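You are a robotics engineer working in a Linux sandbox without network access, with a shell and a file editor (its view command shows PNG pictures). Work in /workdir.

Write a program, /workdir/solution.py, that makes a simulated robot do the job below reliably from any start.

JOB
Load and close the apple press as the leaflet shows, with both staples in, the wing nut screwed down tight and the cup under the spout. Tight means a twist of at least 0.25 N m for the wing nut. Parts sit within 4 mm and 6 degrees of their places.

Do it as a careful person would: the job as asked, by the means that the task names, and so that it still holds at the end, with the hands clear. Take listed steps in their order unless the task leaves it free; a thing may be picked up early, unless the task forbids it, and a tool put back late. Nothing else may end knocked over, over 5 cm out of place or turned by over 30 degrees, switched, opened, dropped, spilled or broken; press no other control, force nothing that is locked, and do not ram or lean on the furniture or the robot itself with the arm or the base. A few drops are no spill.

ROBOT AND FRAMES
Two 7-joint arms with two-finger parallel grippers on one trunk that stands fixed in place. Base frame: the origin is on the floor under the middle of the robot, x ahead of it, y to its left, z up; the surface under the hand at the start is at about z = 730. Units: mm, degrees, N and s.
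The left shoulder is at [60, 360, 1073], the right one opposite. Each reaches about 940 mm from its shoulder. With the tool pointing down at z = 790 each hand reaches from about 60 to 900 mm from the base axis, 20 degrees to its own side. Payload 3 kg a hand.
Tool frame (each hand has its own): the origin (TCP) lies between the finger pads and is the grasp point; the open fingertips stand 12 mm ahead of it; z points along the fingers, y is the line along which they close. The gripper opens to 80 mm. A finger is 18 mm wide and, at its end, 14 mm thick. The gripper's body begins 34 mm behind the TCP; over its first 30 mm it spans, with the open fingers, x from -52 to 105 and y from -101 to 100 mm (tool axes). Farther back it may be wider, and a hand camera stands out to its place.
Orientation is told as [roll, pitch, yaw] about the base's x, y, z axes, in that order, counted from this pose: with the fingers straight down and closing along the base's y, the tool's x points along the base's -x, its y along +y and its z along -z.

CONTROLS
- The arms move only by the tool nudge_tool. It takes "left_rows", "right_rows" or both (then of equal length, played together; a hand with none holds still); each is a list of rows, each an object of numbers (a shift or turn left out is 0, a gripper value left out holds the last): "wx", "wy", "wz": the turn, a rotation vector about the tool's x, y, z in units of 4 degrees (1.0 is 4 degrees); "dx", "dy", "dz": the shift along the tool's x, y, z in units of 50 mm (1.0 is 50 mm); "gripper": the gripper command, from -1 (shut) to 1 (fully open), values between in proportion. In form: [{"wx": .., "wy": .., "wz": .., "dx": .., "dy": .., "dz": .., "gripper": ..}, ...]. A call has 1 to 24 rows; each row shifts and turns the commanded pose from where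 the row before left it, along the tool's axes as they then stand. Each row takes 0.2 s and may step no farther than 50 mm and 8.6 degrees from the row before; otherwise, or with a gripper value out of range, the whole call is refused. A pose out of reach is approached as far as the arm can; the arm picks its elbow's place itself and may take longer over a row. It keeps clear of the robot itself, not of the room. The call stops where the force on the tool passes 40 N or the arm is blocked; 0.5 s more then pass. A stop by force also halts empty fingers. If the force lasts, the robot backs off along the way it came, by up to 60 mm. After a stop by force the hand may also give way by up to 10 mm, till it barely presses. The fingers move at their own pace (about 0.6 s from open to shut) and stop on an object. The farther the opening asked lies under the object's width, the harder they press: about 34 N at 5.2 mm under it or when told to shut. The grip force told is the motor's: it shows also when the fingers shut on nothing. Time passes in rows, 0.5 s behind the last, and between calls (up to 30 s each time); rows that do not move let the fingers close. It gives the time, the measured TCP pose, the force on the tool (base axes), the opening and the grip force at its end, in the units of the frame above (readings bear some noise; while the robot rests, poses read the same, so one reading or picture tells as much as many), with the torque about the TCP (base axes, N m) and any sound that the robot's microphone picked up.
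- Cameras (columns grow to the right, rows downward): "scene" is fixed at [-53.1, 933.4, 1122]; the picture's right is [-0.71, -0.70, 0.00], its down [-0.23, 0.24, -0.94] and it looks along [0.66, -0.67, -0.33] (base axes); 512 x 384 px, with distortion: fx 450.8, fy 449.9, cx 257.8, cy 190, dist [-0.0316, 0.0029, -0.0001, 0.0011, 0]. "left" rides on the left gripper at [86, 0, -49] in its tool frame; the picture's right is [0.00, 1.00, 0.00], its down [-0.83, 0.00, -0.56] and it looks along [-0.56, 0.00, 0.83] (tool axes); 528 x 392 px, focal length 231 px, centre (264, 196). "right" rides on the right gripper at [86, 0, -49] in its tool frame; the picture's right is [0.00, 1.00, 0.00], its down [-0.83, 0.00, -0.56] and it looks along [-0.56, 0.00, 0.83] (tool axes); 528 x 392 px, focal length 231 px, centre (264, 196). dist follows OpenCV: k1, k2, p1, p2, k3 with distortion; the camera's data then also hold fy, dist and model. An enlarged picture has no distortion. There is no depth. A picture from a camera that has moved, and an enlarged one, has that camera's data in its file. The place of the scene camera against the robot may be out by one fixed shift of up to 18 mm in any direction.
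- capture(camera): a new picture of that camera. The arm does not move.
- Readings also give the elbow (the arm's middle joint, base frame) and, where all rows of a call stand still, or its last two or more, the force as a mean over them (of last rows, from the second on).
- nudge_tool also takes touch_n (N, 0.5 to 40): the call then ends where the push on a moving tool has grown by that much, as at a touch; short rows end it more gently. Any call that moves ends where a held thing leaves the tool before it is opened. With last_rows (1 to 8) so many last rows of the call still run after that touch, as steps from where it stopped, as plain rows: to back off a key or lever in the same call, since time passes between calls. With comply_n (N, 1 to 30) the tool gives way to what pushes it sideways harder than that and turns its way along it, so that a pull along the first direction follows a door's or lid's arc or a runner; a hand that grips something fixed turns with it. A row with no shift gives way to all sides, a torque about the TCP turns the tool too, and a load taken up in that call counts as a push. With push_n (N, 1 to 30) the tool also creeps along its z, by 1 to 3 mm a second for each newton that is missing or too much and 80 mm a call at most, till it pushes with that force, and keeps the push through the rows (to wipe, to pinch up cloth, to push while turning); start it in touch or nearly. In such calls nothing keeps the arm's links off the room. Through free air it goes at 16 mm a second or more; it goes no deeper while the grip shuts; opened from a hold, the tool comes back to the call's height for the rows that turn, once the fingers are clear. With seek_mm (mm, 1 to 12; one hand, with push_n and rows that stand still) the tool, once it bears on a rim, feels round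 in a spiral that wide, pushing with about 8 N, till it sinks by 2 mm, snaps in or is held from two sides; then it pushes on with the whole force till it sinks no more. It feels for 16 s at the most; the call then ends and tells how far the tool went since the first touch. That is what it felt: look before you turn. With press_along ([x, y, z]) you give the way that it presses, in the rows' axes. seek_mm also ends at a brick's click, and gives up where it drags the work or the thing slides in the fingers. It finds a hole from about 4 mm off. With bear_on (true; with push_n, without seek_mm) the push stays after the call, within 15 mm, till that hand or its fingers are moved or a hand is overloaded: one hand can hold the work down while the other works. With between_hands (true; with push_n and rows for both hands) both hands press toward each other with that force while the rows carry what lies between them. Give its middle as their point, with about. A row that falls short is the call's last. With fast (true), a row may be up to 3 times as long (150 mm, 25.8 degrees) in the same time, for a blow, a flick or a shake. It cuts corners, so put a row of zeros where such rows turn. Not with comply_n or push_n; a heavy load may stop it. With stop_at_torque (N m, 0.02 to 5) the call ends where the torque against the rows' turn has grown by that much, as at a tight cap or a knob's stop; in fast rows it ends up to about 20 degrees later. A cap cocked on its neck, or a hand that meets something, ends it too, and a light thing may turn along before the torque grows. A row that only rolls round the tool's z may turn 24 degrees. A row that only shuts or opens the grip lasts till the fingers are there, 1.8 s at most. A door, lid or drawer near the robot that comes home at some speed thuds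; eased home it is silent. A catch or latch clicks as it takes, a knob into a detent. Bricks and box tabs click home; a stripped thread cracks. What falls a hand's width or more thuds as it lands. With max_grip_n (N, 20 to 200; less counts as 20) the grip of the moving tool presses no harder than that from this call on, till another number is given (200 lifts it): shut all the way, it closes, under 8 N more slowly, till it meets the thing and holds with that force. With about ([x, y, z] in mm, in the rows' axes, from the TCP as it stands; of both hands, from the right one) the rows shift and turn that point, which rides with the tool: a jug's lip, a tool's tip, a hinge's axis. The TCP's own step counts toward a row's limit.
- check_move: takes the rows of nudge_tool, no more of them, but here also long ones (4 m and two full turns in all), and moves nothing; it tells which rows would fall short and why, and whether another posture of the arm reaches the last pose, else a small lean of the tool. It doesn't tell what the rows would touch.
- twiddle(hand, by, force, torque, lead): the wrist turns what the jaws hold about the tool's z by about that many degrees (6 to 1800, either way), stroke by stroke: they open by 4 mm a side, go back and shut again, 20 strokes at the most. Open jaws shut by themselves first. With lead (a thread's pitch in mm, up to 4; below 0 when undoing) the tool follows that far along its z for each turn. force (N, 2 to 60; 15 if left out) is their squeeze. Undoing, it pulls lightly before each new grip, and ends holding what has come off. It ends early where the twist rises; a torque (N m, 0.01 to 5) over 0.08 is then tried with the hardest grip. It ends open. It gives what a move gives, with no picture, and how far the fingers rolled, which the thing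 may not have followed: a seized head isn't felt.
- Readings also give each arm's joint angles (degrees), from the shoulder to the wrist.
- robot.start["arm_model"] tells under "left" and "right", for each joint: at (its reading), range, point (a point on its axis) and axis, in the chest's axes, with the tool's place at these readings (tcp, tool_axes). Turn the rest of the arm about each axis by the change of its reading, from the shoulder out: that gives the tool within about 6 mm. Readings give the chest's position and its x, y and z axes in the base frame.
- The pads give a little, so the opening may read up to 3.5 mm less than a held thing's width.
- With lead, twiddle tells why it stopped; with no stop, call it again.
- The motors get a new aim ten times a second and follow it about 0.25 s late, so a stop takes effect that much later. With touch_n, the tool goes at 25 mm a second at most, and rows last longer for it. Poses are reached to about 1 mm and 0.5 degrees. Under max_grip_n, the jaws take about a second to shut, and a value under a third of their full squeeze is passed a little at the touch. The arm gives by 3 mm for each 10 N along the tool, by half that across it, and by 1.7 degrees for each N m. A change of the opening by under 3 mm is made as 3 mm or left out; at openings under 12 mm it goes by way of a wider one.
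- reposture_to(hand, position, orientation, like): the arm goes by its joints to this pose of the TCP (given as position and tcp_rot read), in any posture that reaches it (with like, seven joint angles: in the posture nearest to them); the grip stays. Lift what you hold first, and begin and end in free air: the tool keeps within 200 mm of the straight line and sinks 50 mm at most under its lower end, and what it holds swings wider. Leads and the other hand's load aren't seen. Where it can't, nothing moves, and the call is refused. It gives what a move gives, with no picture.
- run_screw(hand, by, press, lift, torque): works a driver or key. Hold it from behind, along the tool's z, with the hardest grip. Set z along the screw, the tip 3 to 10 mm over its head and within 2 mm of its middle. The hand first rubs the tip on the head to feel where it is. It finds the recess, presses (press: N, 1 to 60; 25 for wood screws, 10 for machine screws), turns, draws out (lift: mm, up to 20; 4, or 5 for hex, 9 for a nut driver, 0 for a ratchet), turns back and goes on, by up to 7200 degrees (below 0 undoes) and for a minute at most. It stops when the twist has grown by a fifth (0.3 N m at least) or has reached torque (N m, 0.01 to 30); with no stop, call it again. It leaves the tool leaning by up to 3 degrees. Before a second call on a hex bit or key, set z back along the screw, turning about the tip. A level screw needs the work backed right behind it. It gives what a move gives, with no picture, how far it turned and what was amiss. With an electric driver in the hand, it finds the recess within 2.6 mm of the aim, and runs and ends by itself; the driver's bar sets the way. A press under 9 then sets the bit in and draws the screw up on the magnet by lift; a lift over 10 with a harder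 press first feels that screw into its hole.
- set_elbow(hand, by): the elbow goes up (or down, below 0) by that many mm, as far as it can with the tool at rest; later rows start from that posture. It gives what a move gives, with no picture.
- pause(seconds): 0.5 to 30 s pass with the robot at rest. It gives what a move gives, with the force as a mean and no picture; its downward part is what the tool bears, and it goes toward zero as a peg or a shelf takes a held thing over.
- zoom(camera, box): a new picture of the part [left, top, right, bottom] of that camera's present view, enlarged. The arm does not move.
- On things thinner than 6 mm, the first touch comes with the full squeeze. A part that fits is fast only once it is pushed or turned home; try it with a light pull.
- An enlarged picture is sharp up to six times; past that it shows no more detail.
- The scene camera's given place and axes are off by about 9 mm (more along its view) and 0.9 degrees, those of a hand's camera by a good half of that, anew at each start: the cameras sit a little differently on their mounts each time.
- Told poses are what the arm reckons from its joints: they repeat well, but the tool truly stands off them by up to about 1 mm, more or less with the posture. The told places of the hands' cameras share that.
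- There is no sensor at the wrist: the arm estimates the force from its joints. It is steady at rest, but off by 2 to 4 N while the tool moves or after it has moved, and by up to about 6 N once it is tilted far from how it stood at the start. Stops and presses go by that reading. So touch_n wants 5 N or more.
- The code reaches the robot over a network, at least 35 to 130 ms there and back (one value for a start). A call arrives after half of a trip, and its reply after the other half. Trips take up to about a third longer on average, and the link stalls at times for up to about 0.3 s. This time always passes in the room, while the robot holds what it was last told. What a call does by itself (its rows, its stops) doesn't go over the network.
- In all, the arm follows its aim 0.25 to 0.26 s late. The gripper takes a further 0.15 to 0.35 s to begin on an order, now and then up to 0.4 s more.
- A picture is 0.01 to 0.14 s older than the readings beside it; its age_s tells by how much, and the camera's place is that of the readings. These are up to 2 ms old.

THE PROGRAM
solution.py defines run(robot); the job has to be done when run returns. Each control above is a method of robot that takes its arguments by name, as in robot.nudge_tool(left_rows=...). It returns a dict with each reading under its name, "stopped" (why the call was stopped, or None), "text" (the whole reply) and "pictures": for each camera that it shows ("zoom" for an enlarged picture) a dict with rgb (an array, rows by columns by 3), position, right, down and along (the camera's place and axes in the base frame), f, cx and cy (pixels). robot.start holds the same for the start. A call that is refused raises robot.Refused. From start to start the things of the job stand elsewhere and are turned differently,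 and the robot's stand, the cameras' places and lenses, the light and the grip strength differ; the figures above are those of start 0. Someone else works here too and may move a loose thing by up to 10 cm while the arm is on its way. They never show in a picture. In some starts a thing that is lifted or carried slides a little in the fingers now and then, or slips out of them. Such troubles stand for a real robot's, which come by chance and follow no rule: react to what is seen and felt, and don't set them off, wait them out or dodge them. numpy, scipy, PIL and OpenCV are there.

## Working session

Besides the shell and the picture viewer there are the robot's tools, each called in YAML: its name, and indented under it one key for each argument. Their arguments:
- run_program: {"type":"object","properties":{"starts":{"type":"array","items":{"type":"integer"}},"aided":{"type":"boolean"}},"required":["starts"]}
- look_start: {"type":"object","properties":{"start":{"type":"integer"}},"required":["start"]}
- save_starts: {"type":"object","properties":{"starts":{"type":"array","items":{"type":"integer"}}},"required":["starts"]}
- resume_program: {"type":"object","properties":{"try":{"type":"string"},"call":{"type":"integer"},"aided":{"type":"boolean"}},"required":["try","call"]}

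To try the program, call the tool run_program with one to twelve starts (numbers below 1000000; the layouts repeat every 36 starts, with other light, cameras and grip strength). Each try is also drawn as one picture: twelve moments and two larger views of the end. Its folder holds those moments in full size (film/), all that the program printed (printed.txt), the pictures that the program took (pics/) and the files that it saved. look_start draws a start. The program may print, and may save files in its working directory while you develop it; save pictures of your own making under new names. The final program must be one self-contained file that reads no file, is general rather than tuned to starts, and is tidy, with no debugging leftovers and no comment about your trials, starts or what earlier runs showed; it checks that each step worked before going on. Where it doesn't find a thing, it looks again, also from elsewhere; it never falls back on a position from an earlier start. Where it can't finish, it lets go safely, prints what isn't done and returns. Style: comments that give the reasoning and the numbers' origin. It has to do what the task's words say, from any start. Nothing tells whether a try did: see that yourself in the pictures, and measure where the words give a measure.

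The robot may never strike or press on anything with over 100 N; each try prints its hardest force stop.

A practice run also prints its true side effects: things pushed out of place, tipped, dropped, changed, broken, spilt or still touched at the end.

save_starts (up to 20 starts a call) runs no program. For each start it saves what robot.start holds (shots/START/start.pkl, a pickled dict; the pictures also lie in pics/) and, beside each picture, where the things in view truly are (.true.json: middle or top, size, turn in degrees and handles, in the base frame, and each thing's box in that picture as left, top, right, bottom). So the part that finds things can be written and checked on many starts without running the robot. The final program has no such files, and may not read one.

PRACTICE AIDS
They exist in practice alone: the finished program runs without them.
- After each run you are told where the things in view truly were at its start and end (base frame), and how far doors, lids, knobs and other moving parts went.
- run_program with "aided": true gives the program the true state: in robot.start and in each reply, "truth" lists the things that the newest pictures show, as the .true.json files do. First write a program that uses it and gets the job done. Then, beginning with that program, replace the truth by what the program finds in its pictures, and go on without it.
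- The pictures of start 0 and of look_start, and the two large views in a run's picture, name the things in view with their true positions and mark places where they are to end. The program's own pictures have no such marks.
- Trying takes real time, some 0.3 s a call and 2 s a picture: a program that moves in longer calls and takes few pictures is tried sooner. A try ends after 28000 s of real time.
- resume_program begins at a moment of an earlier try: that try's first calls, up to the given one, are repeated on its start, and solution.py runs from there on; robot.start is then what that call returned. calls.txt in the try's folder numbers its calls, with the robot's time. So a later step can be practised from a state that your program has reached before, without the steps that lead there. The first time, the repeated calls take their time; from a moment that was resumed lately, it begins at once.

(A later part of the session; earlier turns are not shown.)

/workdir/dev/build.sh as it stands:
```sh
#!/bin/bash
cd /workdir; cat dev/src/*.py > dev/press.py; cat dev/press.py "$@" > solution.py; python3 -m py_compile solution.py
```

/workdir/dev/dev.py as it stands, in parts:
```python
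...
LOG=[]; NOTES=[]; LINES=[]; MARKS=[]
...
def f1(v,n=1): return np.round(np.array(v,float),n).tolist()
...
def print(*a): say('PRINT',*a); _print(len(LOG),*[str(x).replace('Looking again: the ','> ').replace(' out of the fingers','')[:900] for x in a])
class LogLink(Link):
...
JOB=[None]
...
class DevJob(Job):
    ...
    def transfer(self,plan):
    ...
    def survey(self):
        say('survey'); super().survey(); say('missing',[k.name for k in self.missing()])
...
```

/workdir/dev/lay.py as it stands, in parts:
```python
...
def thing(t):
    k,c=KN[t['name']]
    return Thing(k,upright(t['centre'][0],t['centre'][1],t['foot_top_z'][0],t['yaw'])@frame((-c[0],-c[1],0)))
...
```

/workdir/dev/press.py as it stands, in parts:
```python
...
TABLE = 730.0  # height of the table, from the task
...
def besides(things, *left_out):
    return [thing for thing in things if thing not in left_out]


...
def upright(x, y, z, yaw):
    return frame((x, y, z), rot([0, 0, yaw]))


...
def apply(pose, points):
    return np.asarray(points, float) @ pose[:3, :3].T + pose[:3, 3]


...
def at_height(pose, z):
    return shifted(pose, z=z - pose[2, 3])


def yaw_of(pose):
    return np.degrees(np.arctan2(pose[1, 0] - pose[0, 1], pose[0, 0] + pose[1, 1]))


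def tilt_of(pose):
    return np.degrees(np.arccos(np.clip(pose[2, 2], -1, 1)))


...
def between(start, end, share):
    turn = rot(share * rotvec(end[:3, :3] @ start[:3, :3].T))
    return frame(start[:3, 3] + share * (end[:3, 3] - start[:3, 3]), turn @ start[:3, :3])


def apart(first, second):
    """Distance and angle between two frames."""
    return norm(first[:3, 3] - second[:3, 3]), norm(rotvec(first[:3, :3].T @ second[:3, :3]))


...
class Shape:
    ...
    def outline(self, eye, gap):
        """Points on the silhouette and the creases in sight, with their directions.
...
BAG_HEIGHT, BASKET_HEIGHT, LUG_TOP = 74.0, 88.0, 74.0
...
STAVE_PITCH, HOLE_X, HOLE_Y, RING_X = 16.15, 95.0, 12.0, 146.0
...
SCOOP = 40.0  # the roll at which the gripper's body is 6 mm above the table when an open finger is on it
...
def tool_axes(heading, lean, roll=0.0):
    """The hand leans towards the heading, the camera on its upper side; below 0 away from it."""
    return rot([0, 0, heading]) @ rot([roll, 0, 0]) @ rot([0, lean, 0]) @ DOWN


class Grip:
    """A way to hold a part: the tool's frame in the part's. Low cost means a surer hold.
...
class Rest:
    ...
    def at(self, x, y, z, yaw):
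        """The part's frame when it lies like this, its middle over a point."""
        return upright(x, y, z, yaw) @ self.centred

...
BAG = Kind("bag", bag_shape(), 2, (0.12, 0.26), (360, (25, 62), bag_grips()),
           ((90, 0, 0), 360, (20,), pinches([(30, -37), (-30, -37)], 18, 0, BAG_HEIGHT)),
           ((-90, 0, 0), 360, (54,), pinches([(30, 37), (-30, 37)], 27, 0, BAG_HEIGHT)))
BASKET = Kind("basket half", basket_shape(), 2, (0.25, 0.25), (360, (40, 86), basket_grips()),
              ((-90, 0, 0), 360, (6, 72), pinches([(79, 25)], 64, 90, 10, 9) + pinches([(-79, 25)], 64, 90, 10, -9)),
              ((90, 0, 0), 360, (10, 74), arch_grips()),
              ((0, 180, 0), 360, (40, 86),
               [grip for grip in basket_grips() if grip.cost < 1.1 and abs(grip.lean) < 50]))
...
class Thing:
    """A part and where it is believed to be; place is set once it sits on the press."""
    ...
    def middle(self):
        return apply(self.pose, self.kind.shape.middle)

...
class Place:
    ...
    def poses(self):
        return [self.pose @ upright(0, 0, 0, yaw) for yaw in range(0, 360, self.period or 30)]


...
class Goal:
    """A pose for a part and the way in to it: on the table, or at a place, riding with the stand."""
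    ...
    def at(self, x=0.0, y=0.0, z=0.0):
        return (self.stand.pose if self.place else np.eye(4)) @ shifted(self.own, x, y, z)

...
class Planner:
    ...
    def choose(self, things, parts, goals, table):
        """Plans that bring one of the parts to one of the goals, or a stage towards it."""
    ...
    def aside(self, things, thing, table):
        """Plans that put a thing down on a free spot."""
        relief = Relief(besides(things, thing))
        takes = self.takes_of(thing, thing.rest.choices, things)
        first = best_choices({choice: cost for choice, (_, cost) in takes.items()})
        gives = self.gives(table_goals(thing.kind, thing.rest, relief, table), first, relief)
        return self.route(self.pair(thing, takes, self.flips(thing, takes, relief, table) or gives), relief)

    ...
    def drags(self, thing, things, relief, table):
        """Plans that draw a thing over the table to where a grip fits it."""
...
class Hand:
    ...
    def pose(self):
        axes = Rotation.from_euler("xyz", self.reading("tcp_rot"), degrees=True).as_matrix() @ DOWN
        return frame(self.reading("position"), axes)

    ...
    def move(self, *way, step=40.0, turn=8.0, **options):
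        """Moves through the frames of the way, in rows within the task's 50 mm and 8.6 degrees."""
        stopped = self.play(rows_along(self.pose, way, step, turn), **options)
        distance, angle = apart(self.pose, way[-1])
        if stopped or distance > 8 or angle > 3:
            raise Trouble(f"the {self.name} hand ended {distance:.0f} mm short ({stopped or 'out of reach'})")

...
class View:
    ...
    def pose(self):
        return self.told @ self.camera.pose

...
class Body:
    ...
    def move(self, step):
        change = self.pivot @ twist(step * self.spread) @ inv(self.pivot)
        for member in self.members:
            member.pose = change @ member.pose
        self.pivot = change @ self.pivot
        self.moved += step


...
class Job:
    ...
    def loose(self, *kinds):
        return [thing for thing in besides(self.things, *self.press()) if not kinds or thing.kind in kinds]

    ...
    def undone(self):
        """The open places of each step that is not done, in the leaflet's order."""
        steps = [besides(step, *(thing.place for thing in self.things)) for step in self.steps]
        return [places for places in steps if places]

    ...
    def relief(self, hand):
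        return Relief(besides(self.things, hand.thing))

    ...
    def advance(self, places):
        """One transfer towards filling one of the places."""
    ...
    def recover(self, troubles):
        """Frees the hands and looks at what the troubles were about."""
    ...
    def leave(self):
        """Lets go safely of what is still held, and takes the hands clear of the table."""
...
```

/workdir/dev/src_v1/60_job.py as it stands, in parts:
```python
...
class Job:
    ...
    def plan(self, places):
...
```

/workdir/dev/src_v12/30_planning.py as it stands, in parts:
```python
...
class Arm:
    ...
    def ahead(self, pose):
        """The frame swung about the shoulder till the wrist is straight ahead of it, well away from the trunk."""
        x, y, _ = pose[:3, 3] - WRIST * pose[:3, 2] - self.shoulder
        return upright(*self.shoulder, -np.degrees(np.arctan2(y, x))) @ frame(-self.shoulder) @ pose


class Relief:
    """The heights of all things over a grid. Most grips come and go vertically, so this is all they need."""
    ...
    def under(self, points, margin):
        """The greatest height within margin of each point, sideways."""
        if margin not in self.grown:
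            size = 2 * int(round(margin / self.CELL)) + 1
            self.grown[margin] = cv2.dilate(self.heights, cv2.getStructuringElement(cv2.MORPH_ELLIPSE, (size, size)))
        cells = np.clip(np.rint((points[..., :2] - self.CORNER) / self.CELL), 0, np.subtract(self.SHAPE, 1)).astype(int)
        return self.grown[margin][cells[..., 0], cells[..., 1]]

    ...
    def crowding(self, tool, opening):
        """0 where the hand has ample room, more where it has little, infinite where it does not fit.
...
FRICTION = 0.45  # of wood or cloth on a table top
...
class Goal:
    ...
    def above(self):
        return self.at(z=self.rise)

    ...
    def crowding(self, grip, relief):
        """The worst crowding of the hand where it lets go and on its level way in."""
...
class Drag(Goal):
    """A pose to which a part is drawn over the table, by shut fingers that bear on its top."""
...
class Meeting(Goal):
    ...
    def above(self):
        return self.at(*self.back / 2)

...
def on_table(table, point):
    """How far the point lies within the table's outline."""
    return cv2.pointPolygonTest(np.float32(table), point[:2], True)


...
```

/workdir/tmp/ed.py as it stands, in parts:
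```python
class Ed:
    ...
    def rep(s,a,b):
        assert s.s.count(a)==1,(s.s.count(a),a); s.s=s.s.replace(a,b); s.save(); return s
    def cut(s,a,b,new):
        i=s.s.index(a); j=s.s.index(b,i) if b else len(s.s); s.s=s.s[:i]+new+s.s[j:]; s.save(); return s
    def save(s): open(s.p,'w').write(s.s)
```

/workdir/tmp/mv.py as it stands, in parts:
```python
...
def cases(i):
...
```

```bash
cd /workdir/tmp && export OMP_NUM_THREADS=1 OPENBLAS_NUM_THREADS=1; grep -n "on_table" ../dev/src/*.py; python3 - <<'E'
from ed import Ed
Ed('20').rep('''class Rest:
    """A way for a part to lie''','''def drag_grips(spot, cost):
    """Fingers that end 3 mm above a spot, to bear on it."""
    for heading, lean in itertools.product(range(0, 360, 30), (0, -20, 20, -40, 40)):
        yield Grip(*spot + [0, 0, 3], heading, lean, 0, cost)
    # The upper finger of the open and rolled hand reaches 30 mm further than the shut tips do.
    for heading, side in itertools.product(range(0, 360, 15), (1, -1)):
        tcp = spot + [0, 0, 3] - tool_axes(heading, 0, SCOOP * side) @ [0, 40 * side, 12]
        yield Grip(*tcp - [0, 0, 12], heading, 0, 80, cost + 2, slant=SCOOP * side)


class Rest:
    """A way for a part to lie''')
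e=Ed('30')
e.cut('''        foot, plans = corners[corners''','''            for grip in grips:
                grip.tool, grip.rest = inv(thing''','''        foot = cv2.convexHull(np.float32(corners[corners[:, 2] < corners[:, 2].min() + 8, :2]))
        own, plans = Relief([thing]), []
        for spot in middle + np.outer([0, 0.15, -0.15, 0.3, -0.3], length):
            spot[2] = own.under(spot, 10)
            # It tips if the push and its weight together, slanted by the friction, meet the table beside its foot.
            steady = [within(foot, (2 * spot + middle) / 3 + FRICTION * (spot[2] - TABLE) * way) > 0 for way in ways]
            grips = list(drag_grips(spot, norm((spot - middle)[:2]) / 30))
''')
e.rep('''            goals = [(Drag(pose), cost) for (k, pose), cost in zip(moves, later)
                     if np.isfinite(cost) and ahead[k] > FRICTION * (top - TABLE)]
''','''            goals = [(Drag(pose), cost) for (k, pose), cost in zip(moves, later) if np.isfinite(cost) and steady[k]]
''')
e.rep('''        if all(np.isfinite(relief.crowding(tool, 0)) for tool in path):''','''        if all(np.isfinite(relief.crowding(tool, grip.width)) for tool in path):''')
e.rep('''by shut fingers that bear on its top''','''by fingers that bear on its top''')
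e.rep('''def on_table(table, point):
    """How far the point lies within the table's outline."""
    return cv2.pointPolygonTest(np.float32(table), point[:2], True)''','''def within(outline, point):
    """How far the point lies within the outline, seen from above."""
    return cv2.pointPolygonTest(np.float32(outline), point[:2], True)''')
e.s=e.s.replace('on_table(','within('); e.save()
Ed('40').rep('under the shut fingers along','under the fingers along')
E
grep -n "on_table\|within" ../dev/src/*.py | grep -v '"""\|#'; grep -n "def drags" -A40 ../dev/src/30_planning.py
```

```text
../dev/src/30_planning.py:491:            if (min(on_table(table, pose[:3, 3]) for pose in swept) > PLATE.shape.radius
../dev/src/30_planning.py:515:                 and on_table(table, middle + ways[k] * far) > shape.radius]
../dev/src/30_planning.py:613:def on_table(table, point):
../dev/src/30_planning.py:491:            if (min(within(table, pose[:3, 3]) for pose in swept) > PLATE.shape.radius
../dev/src/30_planning.py:515:                 and within(table, middle + ways[k] * far) > shape.radius]
../dev/src/30_planning.py:526:            steady = [within(foot, (2 * spot + middle) / 3 + FRICTION * (spot[2] - TABLE) * way) > 0 for way in ways]
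../dev/src/30_planning.py:610:def within(outline, point):
../dev/src/60_job.py:212:            within = ((window[0] < thing.middle()[:2]) & (thing.middle()[:2] < window[1])).all()
../dev/src/60_job.py:213:            if within and self.support_of(views, thing, least=80) < SEEN:
505:    def drags(self, thing, things, relief, table):
506-        """Plans that draw a thing over the table to where a grip fits it."""
507-        shape, middle = thing.kind.shape, thing.middle()
508-        corners = apply(thing.pose, shape.corners)
509-        length = max((thing.pose[:3, :3] * np.ptp(shape.corners, axis=0)).T * [1, 1, 0], key=norm)
510-        ways = np.array([rot([0, 0, turn]) @ length for turn in range(0, 360, 30)]) / norm(length)
511-        # The first 15 mm are not checked: the thing may touch what it has come to lie against.
512-        moves = [(k, shifted(thing.pose, *ways[k] * far)) for k in range(12) for far in (30, 60, 100, 150, 200)
513-                 if relief.clearance([shifted(thing.pose, *ways[k] * step) for step in range(15, far + 10, 10)],
514-                                     thing.kind.points, 2).min() > -1
515-                 and within(table, middle + ways[k] * far) > shape.radius]
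516-        # It may lag behind the fingers; if no grip fits 14 mm short of the goal, a second drag is likely.
517-        retakes = self.retakes(thing, [pose for _, pose in moves], relief, table)
518-        short = self.retakes(thing, [shifted(pose, *-14 * ways[k]) for k, pose in moves], relief, table)
519-        later = [DETOUR * (3 + thing.detours) + min(far + DETOUR, max(far, near)) + apart(thing.pose, pose)[0] / 100
520-                 for (_, pose), far, near in zip(moves, retakes, short)]
521-        foot = cv2.convexHull(np.float32(corners[corners[:, 2] < corners[:, 2].min() + 8, :2]))
522-        own, plans = Relief([thing]), []
523-        for spot in middle + np.outer([0, 0.15, -0.15, 0.3, -0.3], length):
524-            spot[2] = own.under(spot, 10)
525-            # It tips if the push and its weight together, slanted by the friction, meet the table beside its foot.
526-            steady = [within(foot, (2 * spot + middle) / 3 + FRICTION * (spot[2] - TABLE) * way) > 0 for way in ways]
527-            grips = list(drag_grips(spot, norm((spot - middle)[:2]) / 30))
528-            for grip in grips:
529-                grip.tool, grip.rest = inv(thing.pose) @ grip.tool, thing.rest
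530-            takes = self.takes_of(thing, list(itertools.product(HANDS, grips)), things)
531-            goals = [(Drag(pose), cost) for (k, pose), cost in zip(moves, later) if np.isfinite(cost) and steady[k]]
532-            plans += self.pair(thing, takes, dict.fromkeys(takes, goals))
533-        return self.route(plans, relief, tries=100)
534-
535-    def free_spot(self, hand, grip, thing, relief, table):
536-        """A goal on the table for a thing that is held already; a little above it if the hand does not get so low."""
537-        goals = table_goals(thing.kind, grip.rest, relief, table)
538-        for height in (0, 10, 20, 30):
539-            for found in self.gives([Goal(goal.at(z=height)) for goal in goals], [(hand, grip)], relief).values():
540-                # A way of 300 mm, or a turn of 120 degrees, costs 1.
541-                costs = {goal: cost + np.dot(apart(goal.at(), thing.pose), [1 / 300, 1 / 120]) for goal, cost in found}
542-                return min(costs, key=costs.get)
543-        raise Trouble(f"there is no room to put the {thing.kind.name} down", thing)
544-
545-    def meetings(self, part, direct, relief):
```

```bash
cd /workdir/tmp && export OMP_NUM_THREADS=1 OPENBLAS_NUM_THREADS=1; python3 - <<'E'
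from ed import Ed
e=Ed('30'); e.s=e.s.replace('within(table','depth_in(table').replace('within(foot','depth_in(foot').replace('def within(','def depth_in('); e.save()
e.rep('''            spot[2] = own.under(spot, 10)
''','''            spot[2] = own.under(spot, 10)
            if spot[2] <= TABLE:  # the hollow of a basket half
                continue
''')
Ed('20').rep('''    for k, flip, lean in itertools.product(range(-4, 5), (0, 180), (0, -25, 25, 45, 52)):''','''    for k, flip, lean in itertools.product(range(-5, 6), (0, 180), (0, -25, 25, 45, 52)):''').rep('''            yield Grip(x, y, BASKET_HEIGHT - depth, k * STAVE_PITCH + flip, lean, 9, cost + 0.15 * k * k)''','''            yield Grip(x, y, BASKET_HEIGHT - depth, k * STAVE_PITCH + flip, lean, 9, cost + 0.15 * k * k, exact=k % 5 or not k)''')
E
python3 - <<'E'
import sys; sys.path.insert(0,'/workdir/tmp')
from ed import Ed
Ed('20').rep('''            yield Grip(x, y, BASKET_HEIGHT - depth, k * STAVE_PITCH + flip, lean, 9, cost + 0.15 * k * k, exact=k % 5 or not k)''','''            cost += 0.15 * k * k
            yield Grip(x, y, BASKET_HEIGHT - depth, k * STAVE_PITCH + flip, lean, 9, cost, exact=abs(k) < 5)''')
E
sed -i 's/on_table(/depth_in(/g' mv.py ar7.py ar2.py; cd ..; ./dev/build.sh dev/dev.py; awk 'length>120' dev/press.py; cd tmp; cat > mv2.py <<'E'
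from mv import *
keys=[tuple(map(int,l.split()[:4])) for f in ('ma','mb','mc') for l in open(f+'.txt') if 'NONE' in l or 'DRAG' in l]
half=int(sys.argv[1]); lays=sorted({k[0] for k in keys})[half::2]
for i in lays:
    for key,th,pl,table,part,rel,step,stand in cases(i):
        if key not in keys: continue
        t0=time.time(); m=part.middle(); p0=part.pose; hist=[]; rng=np.random.default_rng(1)
        goals=[Goal(p,pc,stand) for pc in step for p in pc.poses()]
        for k in range(5):
            plans=pl.choose(th,[part],goals,table)
            if not plans: hist.append('NONE'); break
            p=min(plans,key=lambda p:p.cost); g=p.goal; hist.append(f'{"Place" if g.place else type(g).__name__[:4]}{p.cost:.0f}'+(f'(w{p.grip.width} l{p.grip.lean} {apart(part.pose,g.at())[0]:.0f}mm)' if isinstance(g,Drag) else ''))
            if not isinstance(g,Drag): break
            part.detours+=1; part.pose=between(part.pose,g.at(),1-min(1,rng.uniform(0,14)/apart(part.pose,g.at())[0]))
            if part.kind is BAG: break
        part.pose=p0; part.detours=0
        print(*key,part.kind.name,m[:2],round(yaw_of(part.pose)),'sh',round(min(norm(m[:2]-a.shoulder[:2]) for a in pl.arms.values())),*hist,f'{time.time()-t0:.0f}s',flush=True)
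E
(python3 mv2.py 0 > na.txt 2>&1 &); (python3 mv2.py 1 > nb.txt 2>&1 &); sleep 560; cat na.txt nb.txt
```

```text
0 7 100 0 basket half [957. 221.] -102 sh 908 Drag15(w80 l0 200mm) Goal7 15s
5 8 100 0 bag [926. 705.] -97 sh 932 Drag19(w80 l0 60mm) 64s
5 8 100 45 bag [896. 776.] -97 sh 934 Drag18(w80 l0 60mm) 78s
5 15 100 0 wing nut [ 904. -211.] -74 sh 857 Drag12(w0 l-40 100mm) Goal5 12s
10 8 100 0 bag [955. 655.] -47 sh 942 Drag18(w80 l0 100mm) 65s
10 8 100 45 bag [926. 726.] -47 sh 940 NONE 53s
15 2 100 0 bag [979. 299.] -108 sh 921 Drag18(w80 l0 100mm) 36s
17 8 100 45 bag [940. 611.] 123 sh 915 Drag12(w80 l0 200mm) 32s
22 8 60 67 bag [954. 545.] 134 sh 913 Drag13(w80 l0 100mm) 28s
22 7 100 0 basket half [936. 122.] -104 sh 908 Goal16 2s
29 2 100 0 bag [969. 120.] 97 sh 941 NONE 26s
29 2 100 45 bag [940. 191.] 97 sh 896 Drag13(w80 l0 200mm) 41s
29 2 60 22 bag [925. 143.] 97 sh 892 Drag14(w80 l0 150mm) 35s
34 2 100 0 bag [979. 312.] -79 sh 920 Drag17(w80 l0 150mm) 22s
34 8 100 0 bag [977. 545.] -121 sh 935 Drag14(w80 l0 150mm) 32s
1 8 100 0 bag [948. 700.] -62 sh 951 NONE 45s
1 8 100 45 bag [918. 771.] -62 sh 952 NONE 53s
1 8 100 90 bag [848. 800.] -62 sh 902 Drag16(w80 l0 100mm) 63s
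1 8 60 22 bag [903. 722.] -62 sh 918 Drag17(w80 l0 150mm) 66s
1 8 60 67 bag [871. 755.] -62 sh 902 Drag16(w80 l0 150mm) 53s
6 9 100 315 board [876. 180.] 11 sh 836 Drag9(w0 l-20 100mm) Place1 6s
13 8 100 0 bag [958. 569.] 107 sh 922 Drag20(w80 l0 100mm) 41s
13 8 100 45 bag [929. 640.] 107 sh 913 Drag20(w80 l0 100mm) 53s
16 15 60 22 wing nut [ 851. -214.] 99 sh 804 Drag9(w0 l-20 100mm) Place0 7s
16 14 100 0 cup [960. 508.] -104 sh 912 NONE 25s
16 14 100 45 cup [931. 579.] -104 sh 898 Drag14(w0 l-40 60mm) Place3 29s
19 8 100 45 bag [900. 728.] -44 sh 916 Drag13(w80 l0 200mm) 46s
19 7 100 0 basket half [964. 292.] -95 sh 907 Drag16(w80 l0 150mm) Goal8 10s
19 7 100 45 basket half [935. 363.] -95 sh 875 Goal11 3s
24 2 60 22 bag [985. 391.] 102 sh 926 Drag28(w80 l0 60mm) 35s
```

```bash
cd /workdir; cat dev/dev.py; cat tmp/nb.txt | tail -n +16
```

```text
# ======================================================= DEV ONLY
import pickle, traceback, time
KN={'press stand':(STAND,(40,0)),'basket half':(BASKET,(0,44)),'pomace bag':(BAG,(0,43.5)),'press board':(BOARD,(0,37.7)),'basket staple':(STAPLE,(0,0)),'press block':(BLOCK,(0,0)),'thrust plate':(PLATE,(0,0)),'juice cup':(CUP,(0,0)),'wing nut':(NUT,(0,0))}
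LOG=[]; NOTES=[]; LINES=[]; MARKS=[]
DROPS={}   # kind name -> list of (height, shift, tilt) used on successive takes of upright parts
SHIFTS={}  # kind name -> list of (x, y, releases without the check for strays) used on successive placings
def f1(v,n=1): return np.round(np.array(v,float),n).tolist()
def say(*a): LINES.append(' '.join(map(str,(len(LOG),)+a)))
_print=print
def print(*a): say('PRINT',*a); _print(len(LOG),*[str(x).replace('Looking again: the ','> ').replace(' out of the fingers','')[:900] for x in a])
class LogLink(Link):
    truth=None
    def call(self,tool,**a):
        r=super().call(tool,**a); d=dict(r)
        if d.get('pictures'):
            d['pictures']={k:{**v,'rgb':cv2.imencode('.jpg',v['rgb'],[1,97,cv2.IMWRITE_JPEG_SAMPLING_FACTOR,cv2.IMWRITE_JPEG_SAMPLING_FACTOR_444])[1]} for k,v in d['pictures'].items()} if tool=='capture' else {}
        LOG.append((tool,a,d))
        if tool=='capture': self.truth=r.get('truth')
        if r.get('stopped') and 'by as much as was asked' not in r['stopped']: say('      stopped:',r['stopped'][:130])
        if tool=='check_move' and 'every row is in reach' not in r['text']: say('      check:',r['text'][:300])
        if tool=='reposture_to': say('      reposture',a['hand'],'LOADED' if JOB[0].hands[a['hand']].thing else '')
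        for line in r['text'].split('\n'):
            if 'sound' in line.lower() or 'heard' in line.lower(): say('      ',line)
        return r
JOB=[None]
def terr(thing):
    tr=JOB[0].hands['left'].link.truth or []
    c=[t for t in tr if t['name'] in KN and KN[t['name']][0] is thing.kind]
    if not c: return ''
    m=apply(thing.pose,(*KN[c[0]['name']][1],thing.kind.shape.middle[2])); t=min(c,key=lambda t:norm(t['centre']-m))
    return f"err {f1(m-t['centre'])} {round(wrap(yaw_of(thing.pose)-t['yaw'],thing.kind.upright.period or 1e-9),1)} tilt {round(tilt_of(thing.pose),1)}/{t['tilt']}"
_locate=locate
def locate(views,things,scene,spreads,pivot=None,starts=None,least=25,margin=0.04):
    thing=things[0]; p=thing.pose; m=thing.middle(); r=_locate(views,things,scene,spreads,pivot,starts,least,margin); tag='held' if spreads is IN_HAND else 'loc'
    if pivot is not None or thing.kind in (RING,JOB[0].kind) or (r is not None and r<0.5):
        say('    ',tag,thing.kind.name,r and round(r,2),support(views,things,scene)[1],'by',f1(thing.middle()-m),round(apart(p,thing.pose)[1],1),terr(thing))
    return r
_look=Hand.look
def look(self):
    v=_look(self); NOTES.append((len(LOG),self.name,self.pose,self.width,self.camera.pose.copy(),self.camera.tint,[(t.kind.name,t.pose.copy(),bool(t.place)) for t in JOB[0].things])); v.note=len(NOTES)-1; return v
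Hand.look=look
_lower=Hand.lower
def lower(self,pose,fall=0.0):
    r=_lower(self,pose,fall); say('     lower',r,f1(self.pose[:3,3]-self.tool_for(pose)[:3,3]),'w',self.width,'F',f1(self.reading('wrist_force')))
    if not r: print('high',self.thing.kind.name)
    return r
Hand.lower=lower
_grasp=Hand.grasp
def grasp(self,thing,grip):
    off=apart(self.pose,thing.pose@grip.tool)[0]; _grasp(self,thing,grip); say('     grasp',self.name,'w',self.width,'of',round(grip.width,1),'off',round(off,1),'F',f1(self.reading('wrist_force')))
Hand.grasp=grasp
_find=Finder.find
def find(self,seats=(),fallen=False):
    t=time.time(); r=_find(self,seats,fallen)
    MARKS.append((len(LOG),[v.note for v in self.views],self.kind.name,[(t.kind.name,t.pose.copy(),bool(t.place)) for t in self.known],JOB[0].table,self.window,list(seats),fallen))
    if fallen or len(r)<self.kind.count: say('   find',self.kind.name,round(time.time()-t),'s',[(round(self.merit(t),2),t.kind.rests.index(t.rest),f1(t.middle(),0),terr(t)) for t in r])
    return r
Finder.find=find
class DevJob(Job):
    kind=None
    def transfer(self,plan):
        g=plan.grip; self.kind=plan.thing.kind; go=plan.goal
        say('==',self.kind.name,'rest',self.kind.rests.index(g.rest),plan.hand,'lean',g.lean,'roll',g.roll,'skew',round(g.skew),'cost',round(plan.cost,1),'place' if go.place else f'MEET z{go.at()[2,3]-TABLE:.0f} lean {go.grip.lean} {"place" if go.onward else "TABLE"}' if isinstance(go,Meeting) else f'DRAG {f1((go.at()-plan.thing.pose)[:2,3],0)}' if isinstance(go,Drag) else 'TABLE',f1(plan.thing.middle(),0),'grip',f1(g.tool[:3,3],0),'t',self.hands['left'].link.readings['time_s'])
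        self.plan=plan
        if go.place and SHIFTS.get(self.kind.name) and (s:=SHIFTS[self.kind.name].pop(0)):
            own=go.own; go.own=own@frame((s[0],s[1],0))
            try: super().transfer(plan)
            except Trouble as t:
                if 'off its place' not in str(t): raise
            plan.thing.place,plan.thing.pose=go.place,self.stand.pose@own; self.blind=s[2]; print('SHIFTED',self.kind.name); return
        try: return super().transfer(plan)
        finally: self.kind=None
    def take(self,hand,thing,grip):
        super().take(hand,thing,grip); plan=self.plan
        drops=DROPS.get(plan.thing.kind.name)
        if drops and plan.grip.rest is plan.thing.kind.upright:
            d=drops.pop(0)
            if d:
                rng=np.random.default_rng(int(abs(hand.pose[0,3])*10)); height,share,tilt=d[:3]
                way=plan.path[2:-2]; k=int(share*(len(way)-1)); tool=shifted(way[k] if share else hand.pose,z=height)
                if share: hand.move(*way[:k+1],step=30.)
                hand.move(tool)
                for _ in range(30):
                    a=rng.uniform(0,6.28) if len(d)<4 else np.radians(yaw_of(hand.thing.pose)+d[3]+rng.normal(0,_)); t=frame(tool[:3,3],rot([tilt*np.cos(a),tilt*np.sin(a),0])@tool[:3,:3])
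                    if not tilt or (self.relief(hand).clearance([t,between(tool,t,.5)],np.vstack([HOUSING_POINTS,hand.load()]),6).min()>8 and hand.reaches([t]) and np.isfinite(hand.arm.follow(hand.joints,[[between(tool,t,k/4) for k in range(5)]],self.relief(hand))[1]).all()): hand.move(t); break
                thing=hand.thing; hand.let_go(35); hand.jaws(0); hand.play([{}]*3)
                raise Lost(thing,'was DROPPED')
    blind=0
    def strays(self,views,limit):
        if self.blind>0: self.blind-=len(views)==2; return {}
        return super().strays(views,limit)
    def pin(self,hand,goal,view,aside):
        r=super().pin(hand,goal,view,aside); say('     pin',r,[terr(b) for b in self.all_of(BASKET)])
        if not r: print('pin miss')
        return r
    def misfit(self,thing,place):
        r=super().misfit(thing,place)
        if r<4: say('     misfit',thing.kind.name,round(r,2))
        return r
    def stroke(self,hand):
        r=super().stroke(hand); say('     stroke',r,f1(apply(inv(self.stand.pose),hand.pose[:3,3])),'w',hand.width,'F',f1(hand.reading('wrist_force')),'T',hand.reading('wrist_torque')[2]); return r
    def survey(self):
        say('survey'); super().survey(); say('missing',[k.name for k in self.missing()])
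    def look_around(self,trouble):
        say('look around',trouble.thing.kind.name,f1(trouble.thing.middle(),0)); super().look_around(trouble); say('missing',[k.name for k in self.missing()])
_run,_Job,_Link=run,Job,Link
def traced(action):
    def wrapped(self):
        try: action(self)
        except Trouble: raise
        except Exception: print(traceback.format_exc()[-900:]); raise
    return wrapped
DevJob.work,DevJob.leave=traced(Job.work),traced(Job.leave)
def run(robot):
    global Job,Link
    JOB[0]=job=DevJob(LogLink(robot)); Job,Link=(lambda link:job),(lambda robot:None)
    try: _run(robot)
    finally:
        open('dev.txt','w').write('\n'.join(LINES)+'\n'); pickle.dump((LOG,NOTES,robot.start['arm_model'],MARKS),open('log.pkl','wb'))
```

```bash
cd /workdir; cat > dev/x5.py <<'E'

# outer-finger drags and end-stave lifts; where a bag has been moved, the natural course till the bags are in
def run(robot):
    JOB[0]=job=DevJob(LogLink(robot))
    far=lambda t:min(norm(t.middle()[:2]-h.arm.shoulder[:2]) for h in job.hands.values())
    def do(plan):
        t=plan.thing; m0,y0=t.middle(),yaw_of(t.pose); want=(plan.goal.at()-t.pose)[:2,3]; r0=far(t); troubles=[]
        try: job.transfer(plan)
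        except Trouble as e: troubles.append(e); print(e)
        job.recover(troubles)
        n=min(job.loose(t.kind),key=lambda o:norm(o.middle()-m0-[*want,0]))
        print(t.kind.name,type(plan.goal).__name__,'R',round(r0),'>',round(far(n)),'want',f1(want,0),'got',f1(n.middle()-m0,0),'yaw',round(y0),round(yaw_of(n.pose)),'tilt',round(tilt_of(n.pose)),'contact',f1(apply(plan.grip.tool,[0,40,12]),0),f1(apply(plan.grip.tool,[0,-40,12]),0))
    try:
        for hand in job.hands.values(): hand.move(at_height(hand.pose, TABLE + 370))
        job.survey()
        if abs(job.stand.pose[0,3]-673)<4 and abs(job.stand.pose[1,3]-222)<4:
            troubles=[]
            for _ in range(16):
                places=job.undone()[0]
                if places[0].kind is not BAG: break
                try: job.recover(troubles) if troubles else job.advance(places)
                except Trouble as t: print(t); troubles.append(t)
        else:
            job.planner.retakes=lambda thing,poses,relief,table:[max(far(Thing(thing.kind,p))-far(thing)+60,0)/10 for p in poses]
            for kind in (BAG,BASKET):
                for t in sorted(job.loose(kind),key=far,reverse=True)[:1]:
                    plans=[p for p in job.planner.drags(t,job.things,Relief(besides(job.things,t)),job.table) if p.grip.width]
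                    if plans: do(min(plans,key=lambda p:p.cost))
                    else: print('no plan',kind.name)
            t=max(job.loose(BASKET),key=far); keep=BASKET.upright.choices
            BASKET.upright.choices=[c for c in keep if not c[1].exact and c[1].lean>=45]
            plans=job.planner.aside(job.things,t,job.table)
            if plans: do(min(plans,key=lambda p:p.cost))
        job.leave()
    except Exception: print(traceback.format_exc()[-900:])
    open('dev.txt','w').write('\n'.join(LINES)+'\n'); pickle.dump((LOG,NOTES,robot.start['arm_model'],MARKS),open('log.pkl','wb'))
_dg=drag_grips
def drag_grips(spot,cost):
    natural=abs(JOB[0].stand.pose[0,3]-673)<4 and abs(JOB[0].stand.pose[1,3]-222)<4
    return [g for g in _dg(spot,cost) if g.width or natural]
E
./dev/build.sh dev/dev.py dev/x5.py; pgrep -fa mv2; cat tmp/nb.txt | tail -n +16
```

```text
24 2 60 67 bag [953. 423.] 102 sh 895 Drag15(w0 l40 100mm) 41s
```

run_program:
  starts: [357,312,325,322,337]
  aided: true

```text
start 357: the program ran to its end; ended at 446 s after 227 calls; force stops 0; side effects: none; picture: runs/061_start357/film.png
truly, at the start (base frame, mm): press stand middle [674.0, 182.0, 854.0], turned -88.0 degrees; basket half middle [425.0, 366.0, 774.0], turned 13.0 degrees; pomace bag middle [914.0, 257.0, 767.0], turned 33.0 degrees; press board middle [694.0, -63.0, 744.0], turned -92.0 degrees; basket staple middle [686.0, 646.0, 764.0], turned -121.0 degrees; press block middle [464.0, 181.0, 741.0], turned -96.0 degrees; press block middle [548.0, -275.0, 741.0], turned 142.0 degrees; basket half middle [744.0, 473.0, 774.0], turned -90.0 degrees; pomace bag middle [882.0, 682.0, 767.0], turned 167.0 degrees; press board middle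 [797.0, -72.0, 744.0], turned -90.0 degrees; basket staple middle [633.0, 678.0, 764.0], turned -121.0 degrees; press block middle [488.0, -52.0, 741.0], turned -88.0 degrees; press block middle [509.0, -151.0, 741.0], turned 109.0 degrees; thrust plate middle [698.0, -222.0, 740.0], turned -101.0 degrees; juice cup middle [572.0, 522.0, 752.0], turned 103.0 degrees; wing nut middle [684.0, -348.0, 745.0], turned -127.0 degrees
truly, at the end (base frame, mm): press stand middle [674.0, 182.0, 854.0], turned -88.0 degrees; basket half middle [425.0, 366.0, 774.0], turned 13.0 degrees; pomace bag middle [717.0, 225.0, 847.0], turned -88.0 degrees; press board middle [694.0, -63.0, 744.0], turned -92.0 degrees; basket staple middle [686.0, 646.0, 764.0], turned -121.0 degrees; press block middle [464.0, 181.0, 741.0], turned -96.0 degrees; press block middle [548.0, -275.0, 741.0], turned 142.0 degrees; basket half middle [741.0, 485.0, 774.0], turned -91.0 degrees; pomace bag middle [629.0, 221.0, 847.0], turned 92.0 degrees; press board middle [797.0, -72.0, 744.0], turned -90.0 degrees; basket staple middle [633.0, 678.0, 764.0], turned -121.0 degrees; press block middle [488.0, -52.0, 741.0], turned -88.0 degrees; press block middle [509.0, -151.0, 741.0], turned 109.0 degrees; thrust plate middle [698.0, -222.0, 740.0], turned -101.0 degrees; juice cup middle [572.0, 522.0, 752.0], turned 103.0 degrees; wing nut middle [684.0, -348.0, 745.0], turned -127.0 degrees
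60 the bag slipped
128 the bag has been moved to where a grip fits

start 312: the program ran to its end; ended at 361 s after 157 calls; force stops 0; side effects: none; picture: runs/061_start312/film.png
truly, at the start (base frame, mm): press stand middle [669.0, 252.0, 854.0], turned 3.0 degrees; basket half middle [451.0, 540.0, 774.0], turned 98.0 degrees; pomace bag middle [929.0, 368.0, 767.0], turned 102.0 degrees; press board middle [699.0, -24.0, 744.0], turned -99.0 degrees; basket staple middle [800.0, 705.0, 764.0], turned -98.0 degrees; press block middle [445.0, 108.0, 741.0], turned 164.0 degrees; press block middle [629.0, -188.0, 741.0], turned -18.0 degrees; basket half middle [733.0, 521.0, 774.0], turned -98.0 degrees; pomace bag middle [694.0, 819.0, 767.0], turned -1.0 degrees; press board middle [807.0, -72.0, 744.0], turned -96.0 degrees; basket staple middle [739.0, 713.0, 764.0], turned -98.0 degrees; press block middle [600.0, -39.0, 741.0], turned 165.0 degrees; press block middle [367.0, 40.0, 741.0], turned 26.0 degrees; thrust plate middle [520.0, -190.0, 740.0], turned 178.0 degrees; juice cup middle [562.0, 640.0, 752.0], turned 95.0 degrees; wing nut middle [762.0, -250.0, 745.0], turned -88.0 degrees
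truly, at the end (base frame, mm): press stand middle [669.0, 252.0, 854.0], turned 3.0 degrees; basket half middle [451.0, 540.0, 774.0], turned 98.0 degrees; pomace bag middle [900.0, 277.0, 767.0], turned 103.0 degrees; press board middle [699.0, -24.0, 744.0], turned -99.0 degrees; basket staple middle [800.0, 705.0, 764.0], turned -98.0 degrees; press block middle [445.0, 108.0, 741.0], turned 164.0 degrees; press block middle [629.0, -188.0, 741.0], turned -18.0 degrees; basket half middle [484.0, 777.0, 774.0], turned 90.0 degrees; pomace bag middle [694.0, 819.0, 767.0], turned -1.0 degrees; press board middle [807.0, -72.0, 744.0], turned -96.0 degrees; basket staple middle [739.0, 713.0, 764.0], turned -98.0 degrees; press block middle [600.0, -39.0, 741.0], turned 165.0 degrees; press block middle [367.0, 40.0, 741.0], turned 26.0 degrees; thrust plate middle [520.0, -190.0, 740.0], turned 178.0 degrees; juice cup middle [562.0, 640.0, 752.0], turned 95.0 degrees; wing nut middle [762.0, -250.0, 745.0], turned -88.0 degrees
61 the bag has been moved to where a grip fits
88 bag Drag R 869 > 844 want [-30.0, -95.0] got [-29.0, -92.0, 0.0] yaw 102 103 tilt 0 contact [52.0, 76.0, 26.0] [-0.0, 43.0, 78.0]
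104 the basket half has been moved to where a grip fits
121 basket half Drag R 691 > 677 want [-99.0, 15.0] got [-15.0, 3.0, 0.0] yaw -98 -95 tilt 0 contact [-110.0, 5.0, 39.0] [-62.0, 43.0, 91.0]
155 basket half Goal R 677 > 595 want [-146.0, 248.0] got [-232.0, 252.0, -0.0] yaw -95 90 tilt 0 contact [-37.0, 15.0, 86.0] [-116.0, 28.0, 86.0]

start 325: the program ran to its end; ended at 302 s after 140 calls; force stops 0; side effects: none; picture: runs/061_start325/film.png
truly, at the start (base frame, mm): press stand middle [622.0, 282.0, 854.0], turned 170.0 degrees; basket half middle [358.0, 509.0, 774.0], turned -170.0 degrees; pomace bag middle [738.0, 524.0, 767.0], turned -86.0 degrees; press board middle [646.0, 16.0, 744.0], turned -80.0 degrees; basket staple middle [683.0, 808.0, 764.0], turned -58.0 degrees; press block middle [317.0, -50.0, 741.0], turned 135.0 degrees; press block middle [365.0, 156.0, 741.0], turned -39.0 degrees; basket half middle [592.0, 578.0, 774.0], turned -100.0 degrees; pomace bag middle [848.0, 700.0, 767.0], turned -62.0 degrees; press board middle [746.0, 56.0, 744.0], turned -89.0 degrees; basket staple middle [631.0, 775.0, 764.0], turned -58.0 degrees; press block middle [519.0, -45.0, 741.0], turned 63.0 degrees; press block middle [495.0, -177.0, 741.0], turned -86.0 degrees; thrust plate middle [526.0, 66.0, 740.0], turned 99.0 degrees; juice cup middle [332.0, 734.0, 752.0], turned 168.0 degrees; wing nut middle [755.0, -141.0, 745.0], turned -64.0 degrees
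truly, at the end (base frame, mm): press stand middle [622.0, 282.0, 854.0], turned 170.0 degrees; basket half middle [358.0, 509.0, 774.0], turned -170.0 degrees; pomace bag middle [738.0, 524.0, 767.0], turned -86.0 degrees; basket staple middle [683.0, 808.0, 764.0], turned -58.0 degrees; press block middle [317.0, -50.0, 741.0], turned 135.0 degrees; press block middle [365.0, 156.0, 741.0], turned -39.0 degrees; basket half middle [324.0, 332.0, 774.0], turned -119.0 degrees; pomace bag middle [844.0, 554.0, 767.0], turned -63.0 degrees; press board middle [746.0, 56.0, 744.0], turned -89.0 degrees; basket staple middle [631.0, 775.0, 764.0], turned -58.0 degrees; press block middle [519.0, -45.0, 741.0], turned 63.0 degrees; press block middle [495.0, -177.0, 741.0], turned -86.0 degrees; thrust plate middle [526.0, 66.0, 740.0], turned 99.0 degrees; juice cup middle [332.0, 734.0, 752.0], turned 168.0 degrees; wing nut middle [755.0, -141.0, 745.0], turned -64.0 degrees
60 the bag has been moved to where a grip fits
76 bag Drag R 859 > 807 want [-6.0, -150.0] got [-5.0, -147.0, 0.0] yaw -62 -63 tilt 0 contact [0.0, 43.0, 78.0] [45.0, 2.0, 26.0]
91 the basket half has been moved to where a grip fits
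108 basket half Drag R 574 > 573 want [-94.0, -35.0] got [-1.0, -1.0, 0.0] yaw -100 -99 tilt 0 contact [-118.0, 18.0, 39.0] [-62.0, 43.0, 91.0]
138 basket half Goal R 573 > 265 want [-262.0, -231.0] got [-266.0, -246.0, -0.0] yaw -99 -119 tilt 0 contact [-119.0, 11.0, 86.0] [-40.0, -2.0, 86.0]

start 322: the program ran to its end; ended at 227 s after 121 calls; force stops 0; side effects: none; picture: runs/061_start322/film.png
truly, at the start (base frame, mm): press stand middle [622.0, 201.0, 854.0], turned -93.0 degrees; basket half middle [375.0, 476.0, 774.0], turned -40.0 degrees; pomace bag middle [879.0, 312.0, 767.0], turned -79.0 degrees; press board middle [625.0, -46.0, 744.0], turned -87.0 degrees; basket staple middle [599.0, 668.0, 764.0], turned -78.0 degrees; press block middle [415.0, 17.0, 741.0], turned 160.0 degrees; press block middle [343.0, -163.0, 741.0], turned -169.0 degrees; basket half middle [619.0, 491.0, 774.0], turned 70.0 degrees; pomace bag middle [877.0, 545.0, 767.0], turned -121.0 degrees; press board middle [740.0, -79.0, 744.0], turned -85.0 degrees; basket staple middle [539.0, 654.0, 764.0], turned -78.0 degrees; press block middle [534.0, -65.0, 741.0], turned 165.0 degrees; press block middle [498.0, -222.0, 741.0], turned 122.0 degrees; thrust plate middle [687.0, -345.0, 740.0], turned -157.0 degrees; juice cup middle [663.0, 764.0, 752.0], turned -29.0 degrees; wing nut middle [624.0, -208.0, 745.0], turned -9.0 degrees
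truly, at the end (base frame, mm): press stand middle [622.0, 201.0, 854.0], turned -93.0 degrees; basket half middle [375.0, 476.0, 774.0], turned -40.0 degrees; pomace bag middle [879.0, 312.0, 767.0], turned -79.0 degrees; press board middle [625.0, -46.0, 744.0], turned -87.0 degrees; basket staple middle [599.0, 668.0, 764.0], turned -78.0 degrees; press block middle [415.0, 17.0, 741.0], turned 160.0 degrees; press block middle [343.0, -163.0, 741.0], turned -169.0 degrees; basket half middle [344.0, 219.0, 774.0], turned 59.0 degrees; pomace bag middle [829.0, 517.0, 767.0], turned -120.0 degrees; press board middle [740.0, -79.0, 744.0], turned -85.0 degrees; basket staple middle [539.0, 654.0, 764.0], turned -78.0 degrees; press block middle [534.0, -65.0, 741.0], turned 165.0 degrees; press block middle [498.0, -222.0, 741.0], turned 122.0 degrees; thrust plate middle [687.0, -345.0, 740.0], turned -157.0 degrees; juice cup middle [663.0, 764.0, 752.0], turned -29.0 degrees; wing nut middle [624.0, -208.0, 745.0], turned -9.0 degrees
58 the left hand ended 8 mm short (out of reach)
61 bag Drag R 838 > 839 want [-53.0, -29.0] got [0.0, 1.0, 0.0] yaw -122 -121 tilt 0 contact [-14.0, -16.0, 26.0] [-0.0, 43.0, 78.0]
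69 the left hand touched something on its way to the basket half
85 basket half Drag R 575 > 575 want [-99.0, -17.0] got [-0.0, 0.0, -0.0] yaw 70 70 tilt 0 contact [68.0, -18.0, 39.0] [62.0, 43.0, 91.0]
119 basket half Goal R 575 > 319 want [-277.0, -278.0] got [-275.0, -272.0, 0.0] yaw 70 59 tilt 0 contact [116.0, 28.0, 86.0] [37.0, 15.0, 86.0]

start 337: the program ran to its end; ended at 269 s after 108 calls; force stops 0; side effects: none; picture: runs/061_start337/film.png
truly, at the start (base frame, mm): press stand middle [492.0, 273.0, 854.0], turned -172.0 degrees; basket half middle [467.0, 490.0, 774.0], turned 7.0 degrees; pomace bag middle [833.0, 315.0, 767.0], turned 3.0 degrees; press board middle [689.0, -18.0, 744.0], turned -84.0 degrees; basket staple middle [631.0, 757.0, 764.0], turned -72.0 degrees; press block middle [571.0, 18.0, 741.0], turned -107.0 degrees; press block middle [760.0, 225.0, 741.0], turned -118.0 degrees; basket half middle [702.0, 532.0, 774.0], turned 92.0 degrees; pomace bag middle [858.0, 569.0, 767.0], turned 107.0 degrees; press board middle [791.0, -26.0, 744.0], turned -84.0 degrees; basket staple middle [573.0, 738.0, 764.0], turned -72.0 degrees; press block middle [436.0, 70.0, 741.0], turned 150.0 degrees; press block middle [506.0, -202.0, 741.0], turned -160.0 degrees; thrust plate middle [689.0, -184.0, 740.0], turned -12.0 degrees; juice cup middle [541.0, 652.0, 752.0], turned -107.0 degrees; wing nut middle [809.0, -188.0, 745.0], turned -85.0 degrees
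truly, at the end (base frame, mm): press stand middle [492.0, 273.0, 854.0], turned -172.0 degrees; basket half middle [467.0, 490.0, 774.0], turned 7.0 degrees; pomace bag middle [833.0, 315.0, 767.0], turned 3.0 degrees; press board middle [689.0, -18.0, 744.0], turned -84.0 degrees; basket staple middle [631.0, 757.0, 764.0], turned -72.0 degrees; press block middle [571.0, 18.0, 741.0], turned -107.0 degrees; press block middle [760.0, 225.0, 741.0], turned -118.0 degrees; basket half middle [711.0, 467.0, 774.0], turned 94.0 degrees; pomace bag middle [818.0, 606.0, 767.0], turned 105.0 degrees; press board middle [791.0, -26.0, 744.0], turned -84.0 degrees; basket staple middle [573.0, 738.0, 764.0], turned -72.0 degrees; press block middle [436.0, 70.0, 741.0], turned 150.0 degrees; press block middle [506.0, -202.0, 741.0], turned -160.0 degrees; thrust plate middle [689.0, -184.0, 740.0], turned -12.0 degrees; juice cup middle [541.0, 652.0, 752.0], turned -107.0 degrees; wing nut middle [809.0, -188.0, 745.0], turned -85.0 degrees
58 the bag has been moved to where a grip fits
76 bag Drag R 824 > 796 want [-44.0, 41.0] got [-40.0, 38.0, 0.0] yaw 107 105 tilt 0 contact [-72.0, 76.0, 26.0] [-21.0, 43.0, 78.0]
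81 the basket half does not show where it was
98 basket half Drag R 665 > 660 want [-88.0, 47.0] got [9.0, -64.0, 0.0] yaw 92 94 tilt 0 contact [-30.0, 95.0, 39.0] [-62.0, 43.0, 91.0]
102 the left arm cannot follow the way for the basket half
105 basket half Goal R 660 > 427 want [-364.0, -701.0] got [-244.0, 23.0, -0.0] yaw 94 7 tilt 0 contact [40.0, -2.0, 86.0] [119.0, 11.0, 86.0]
```

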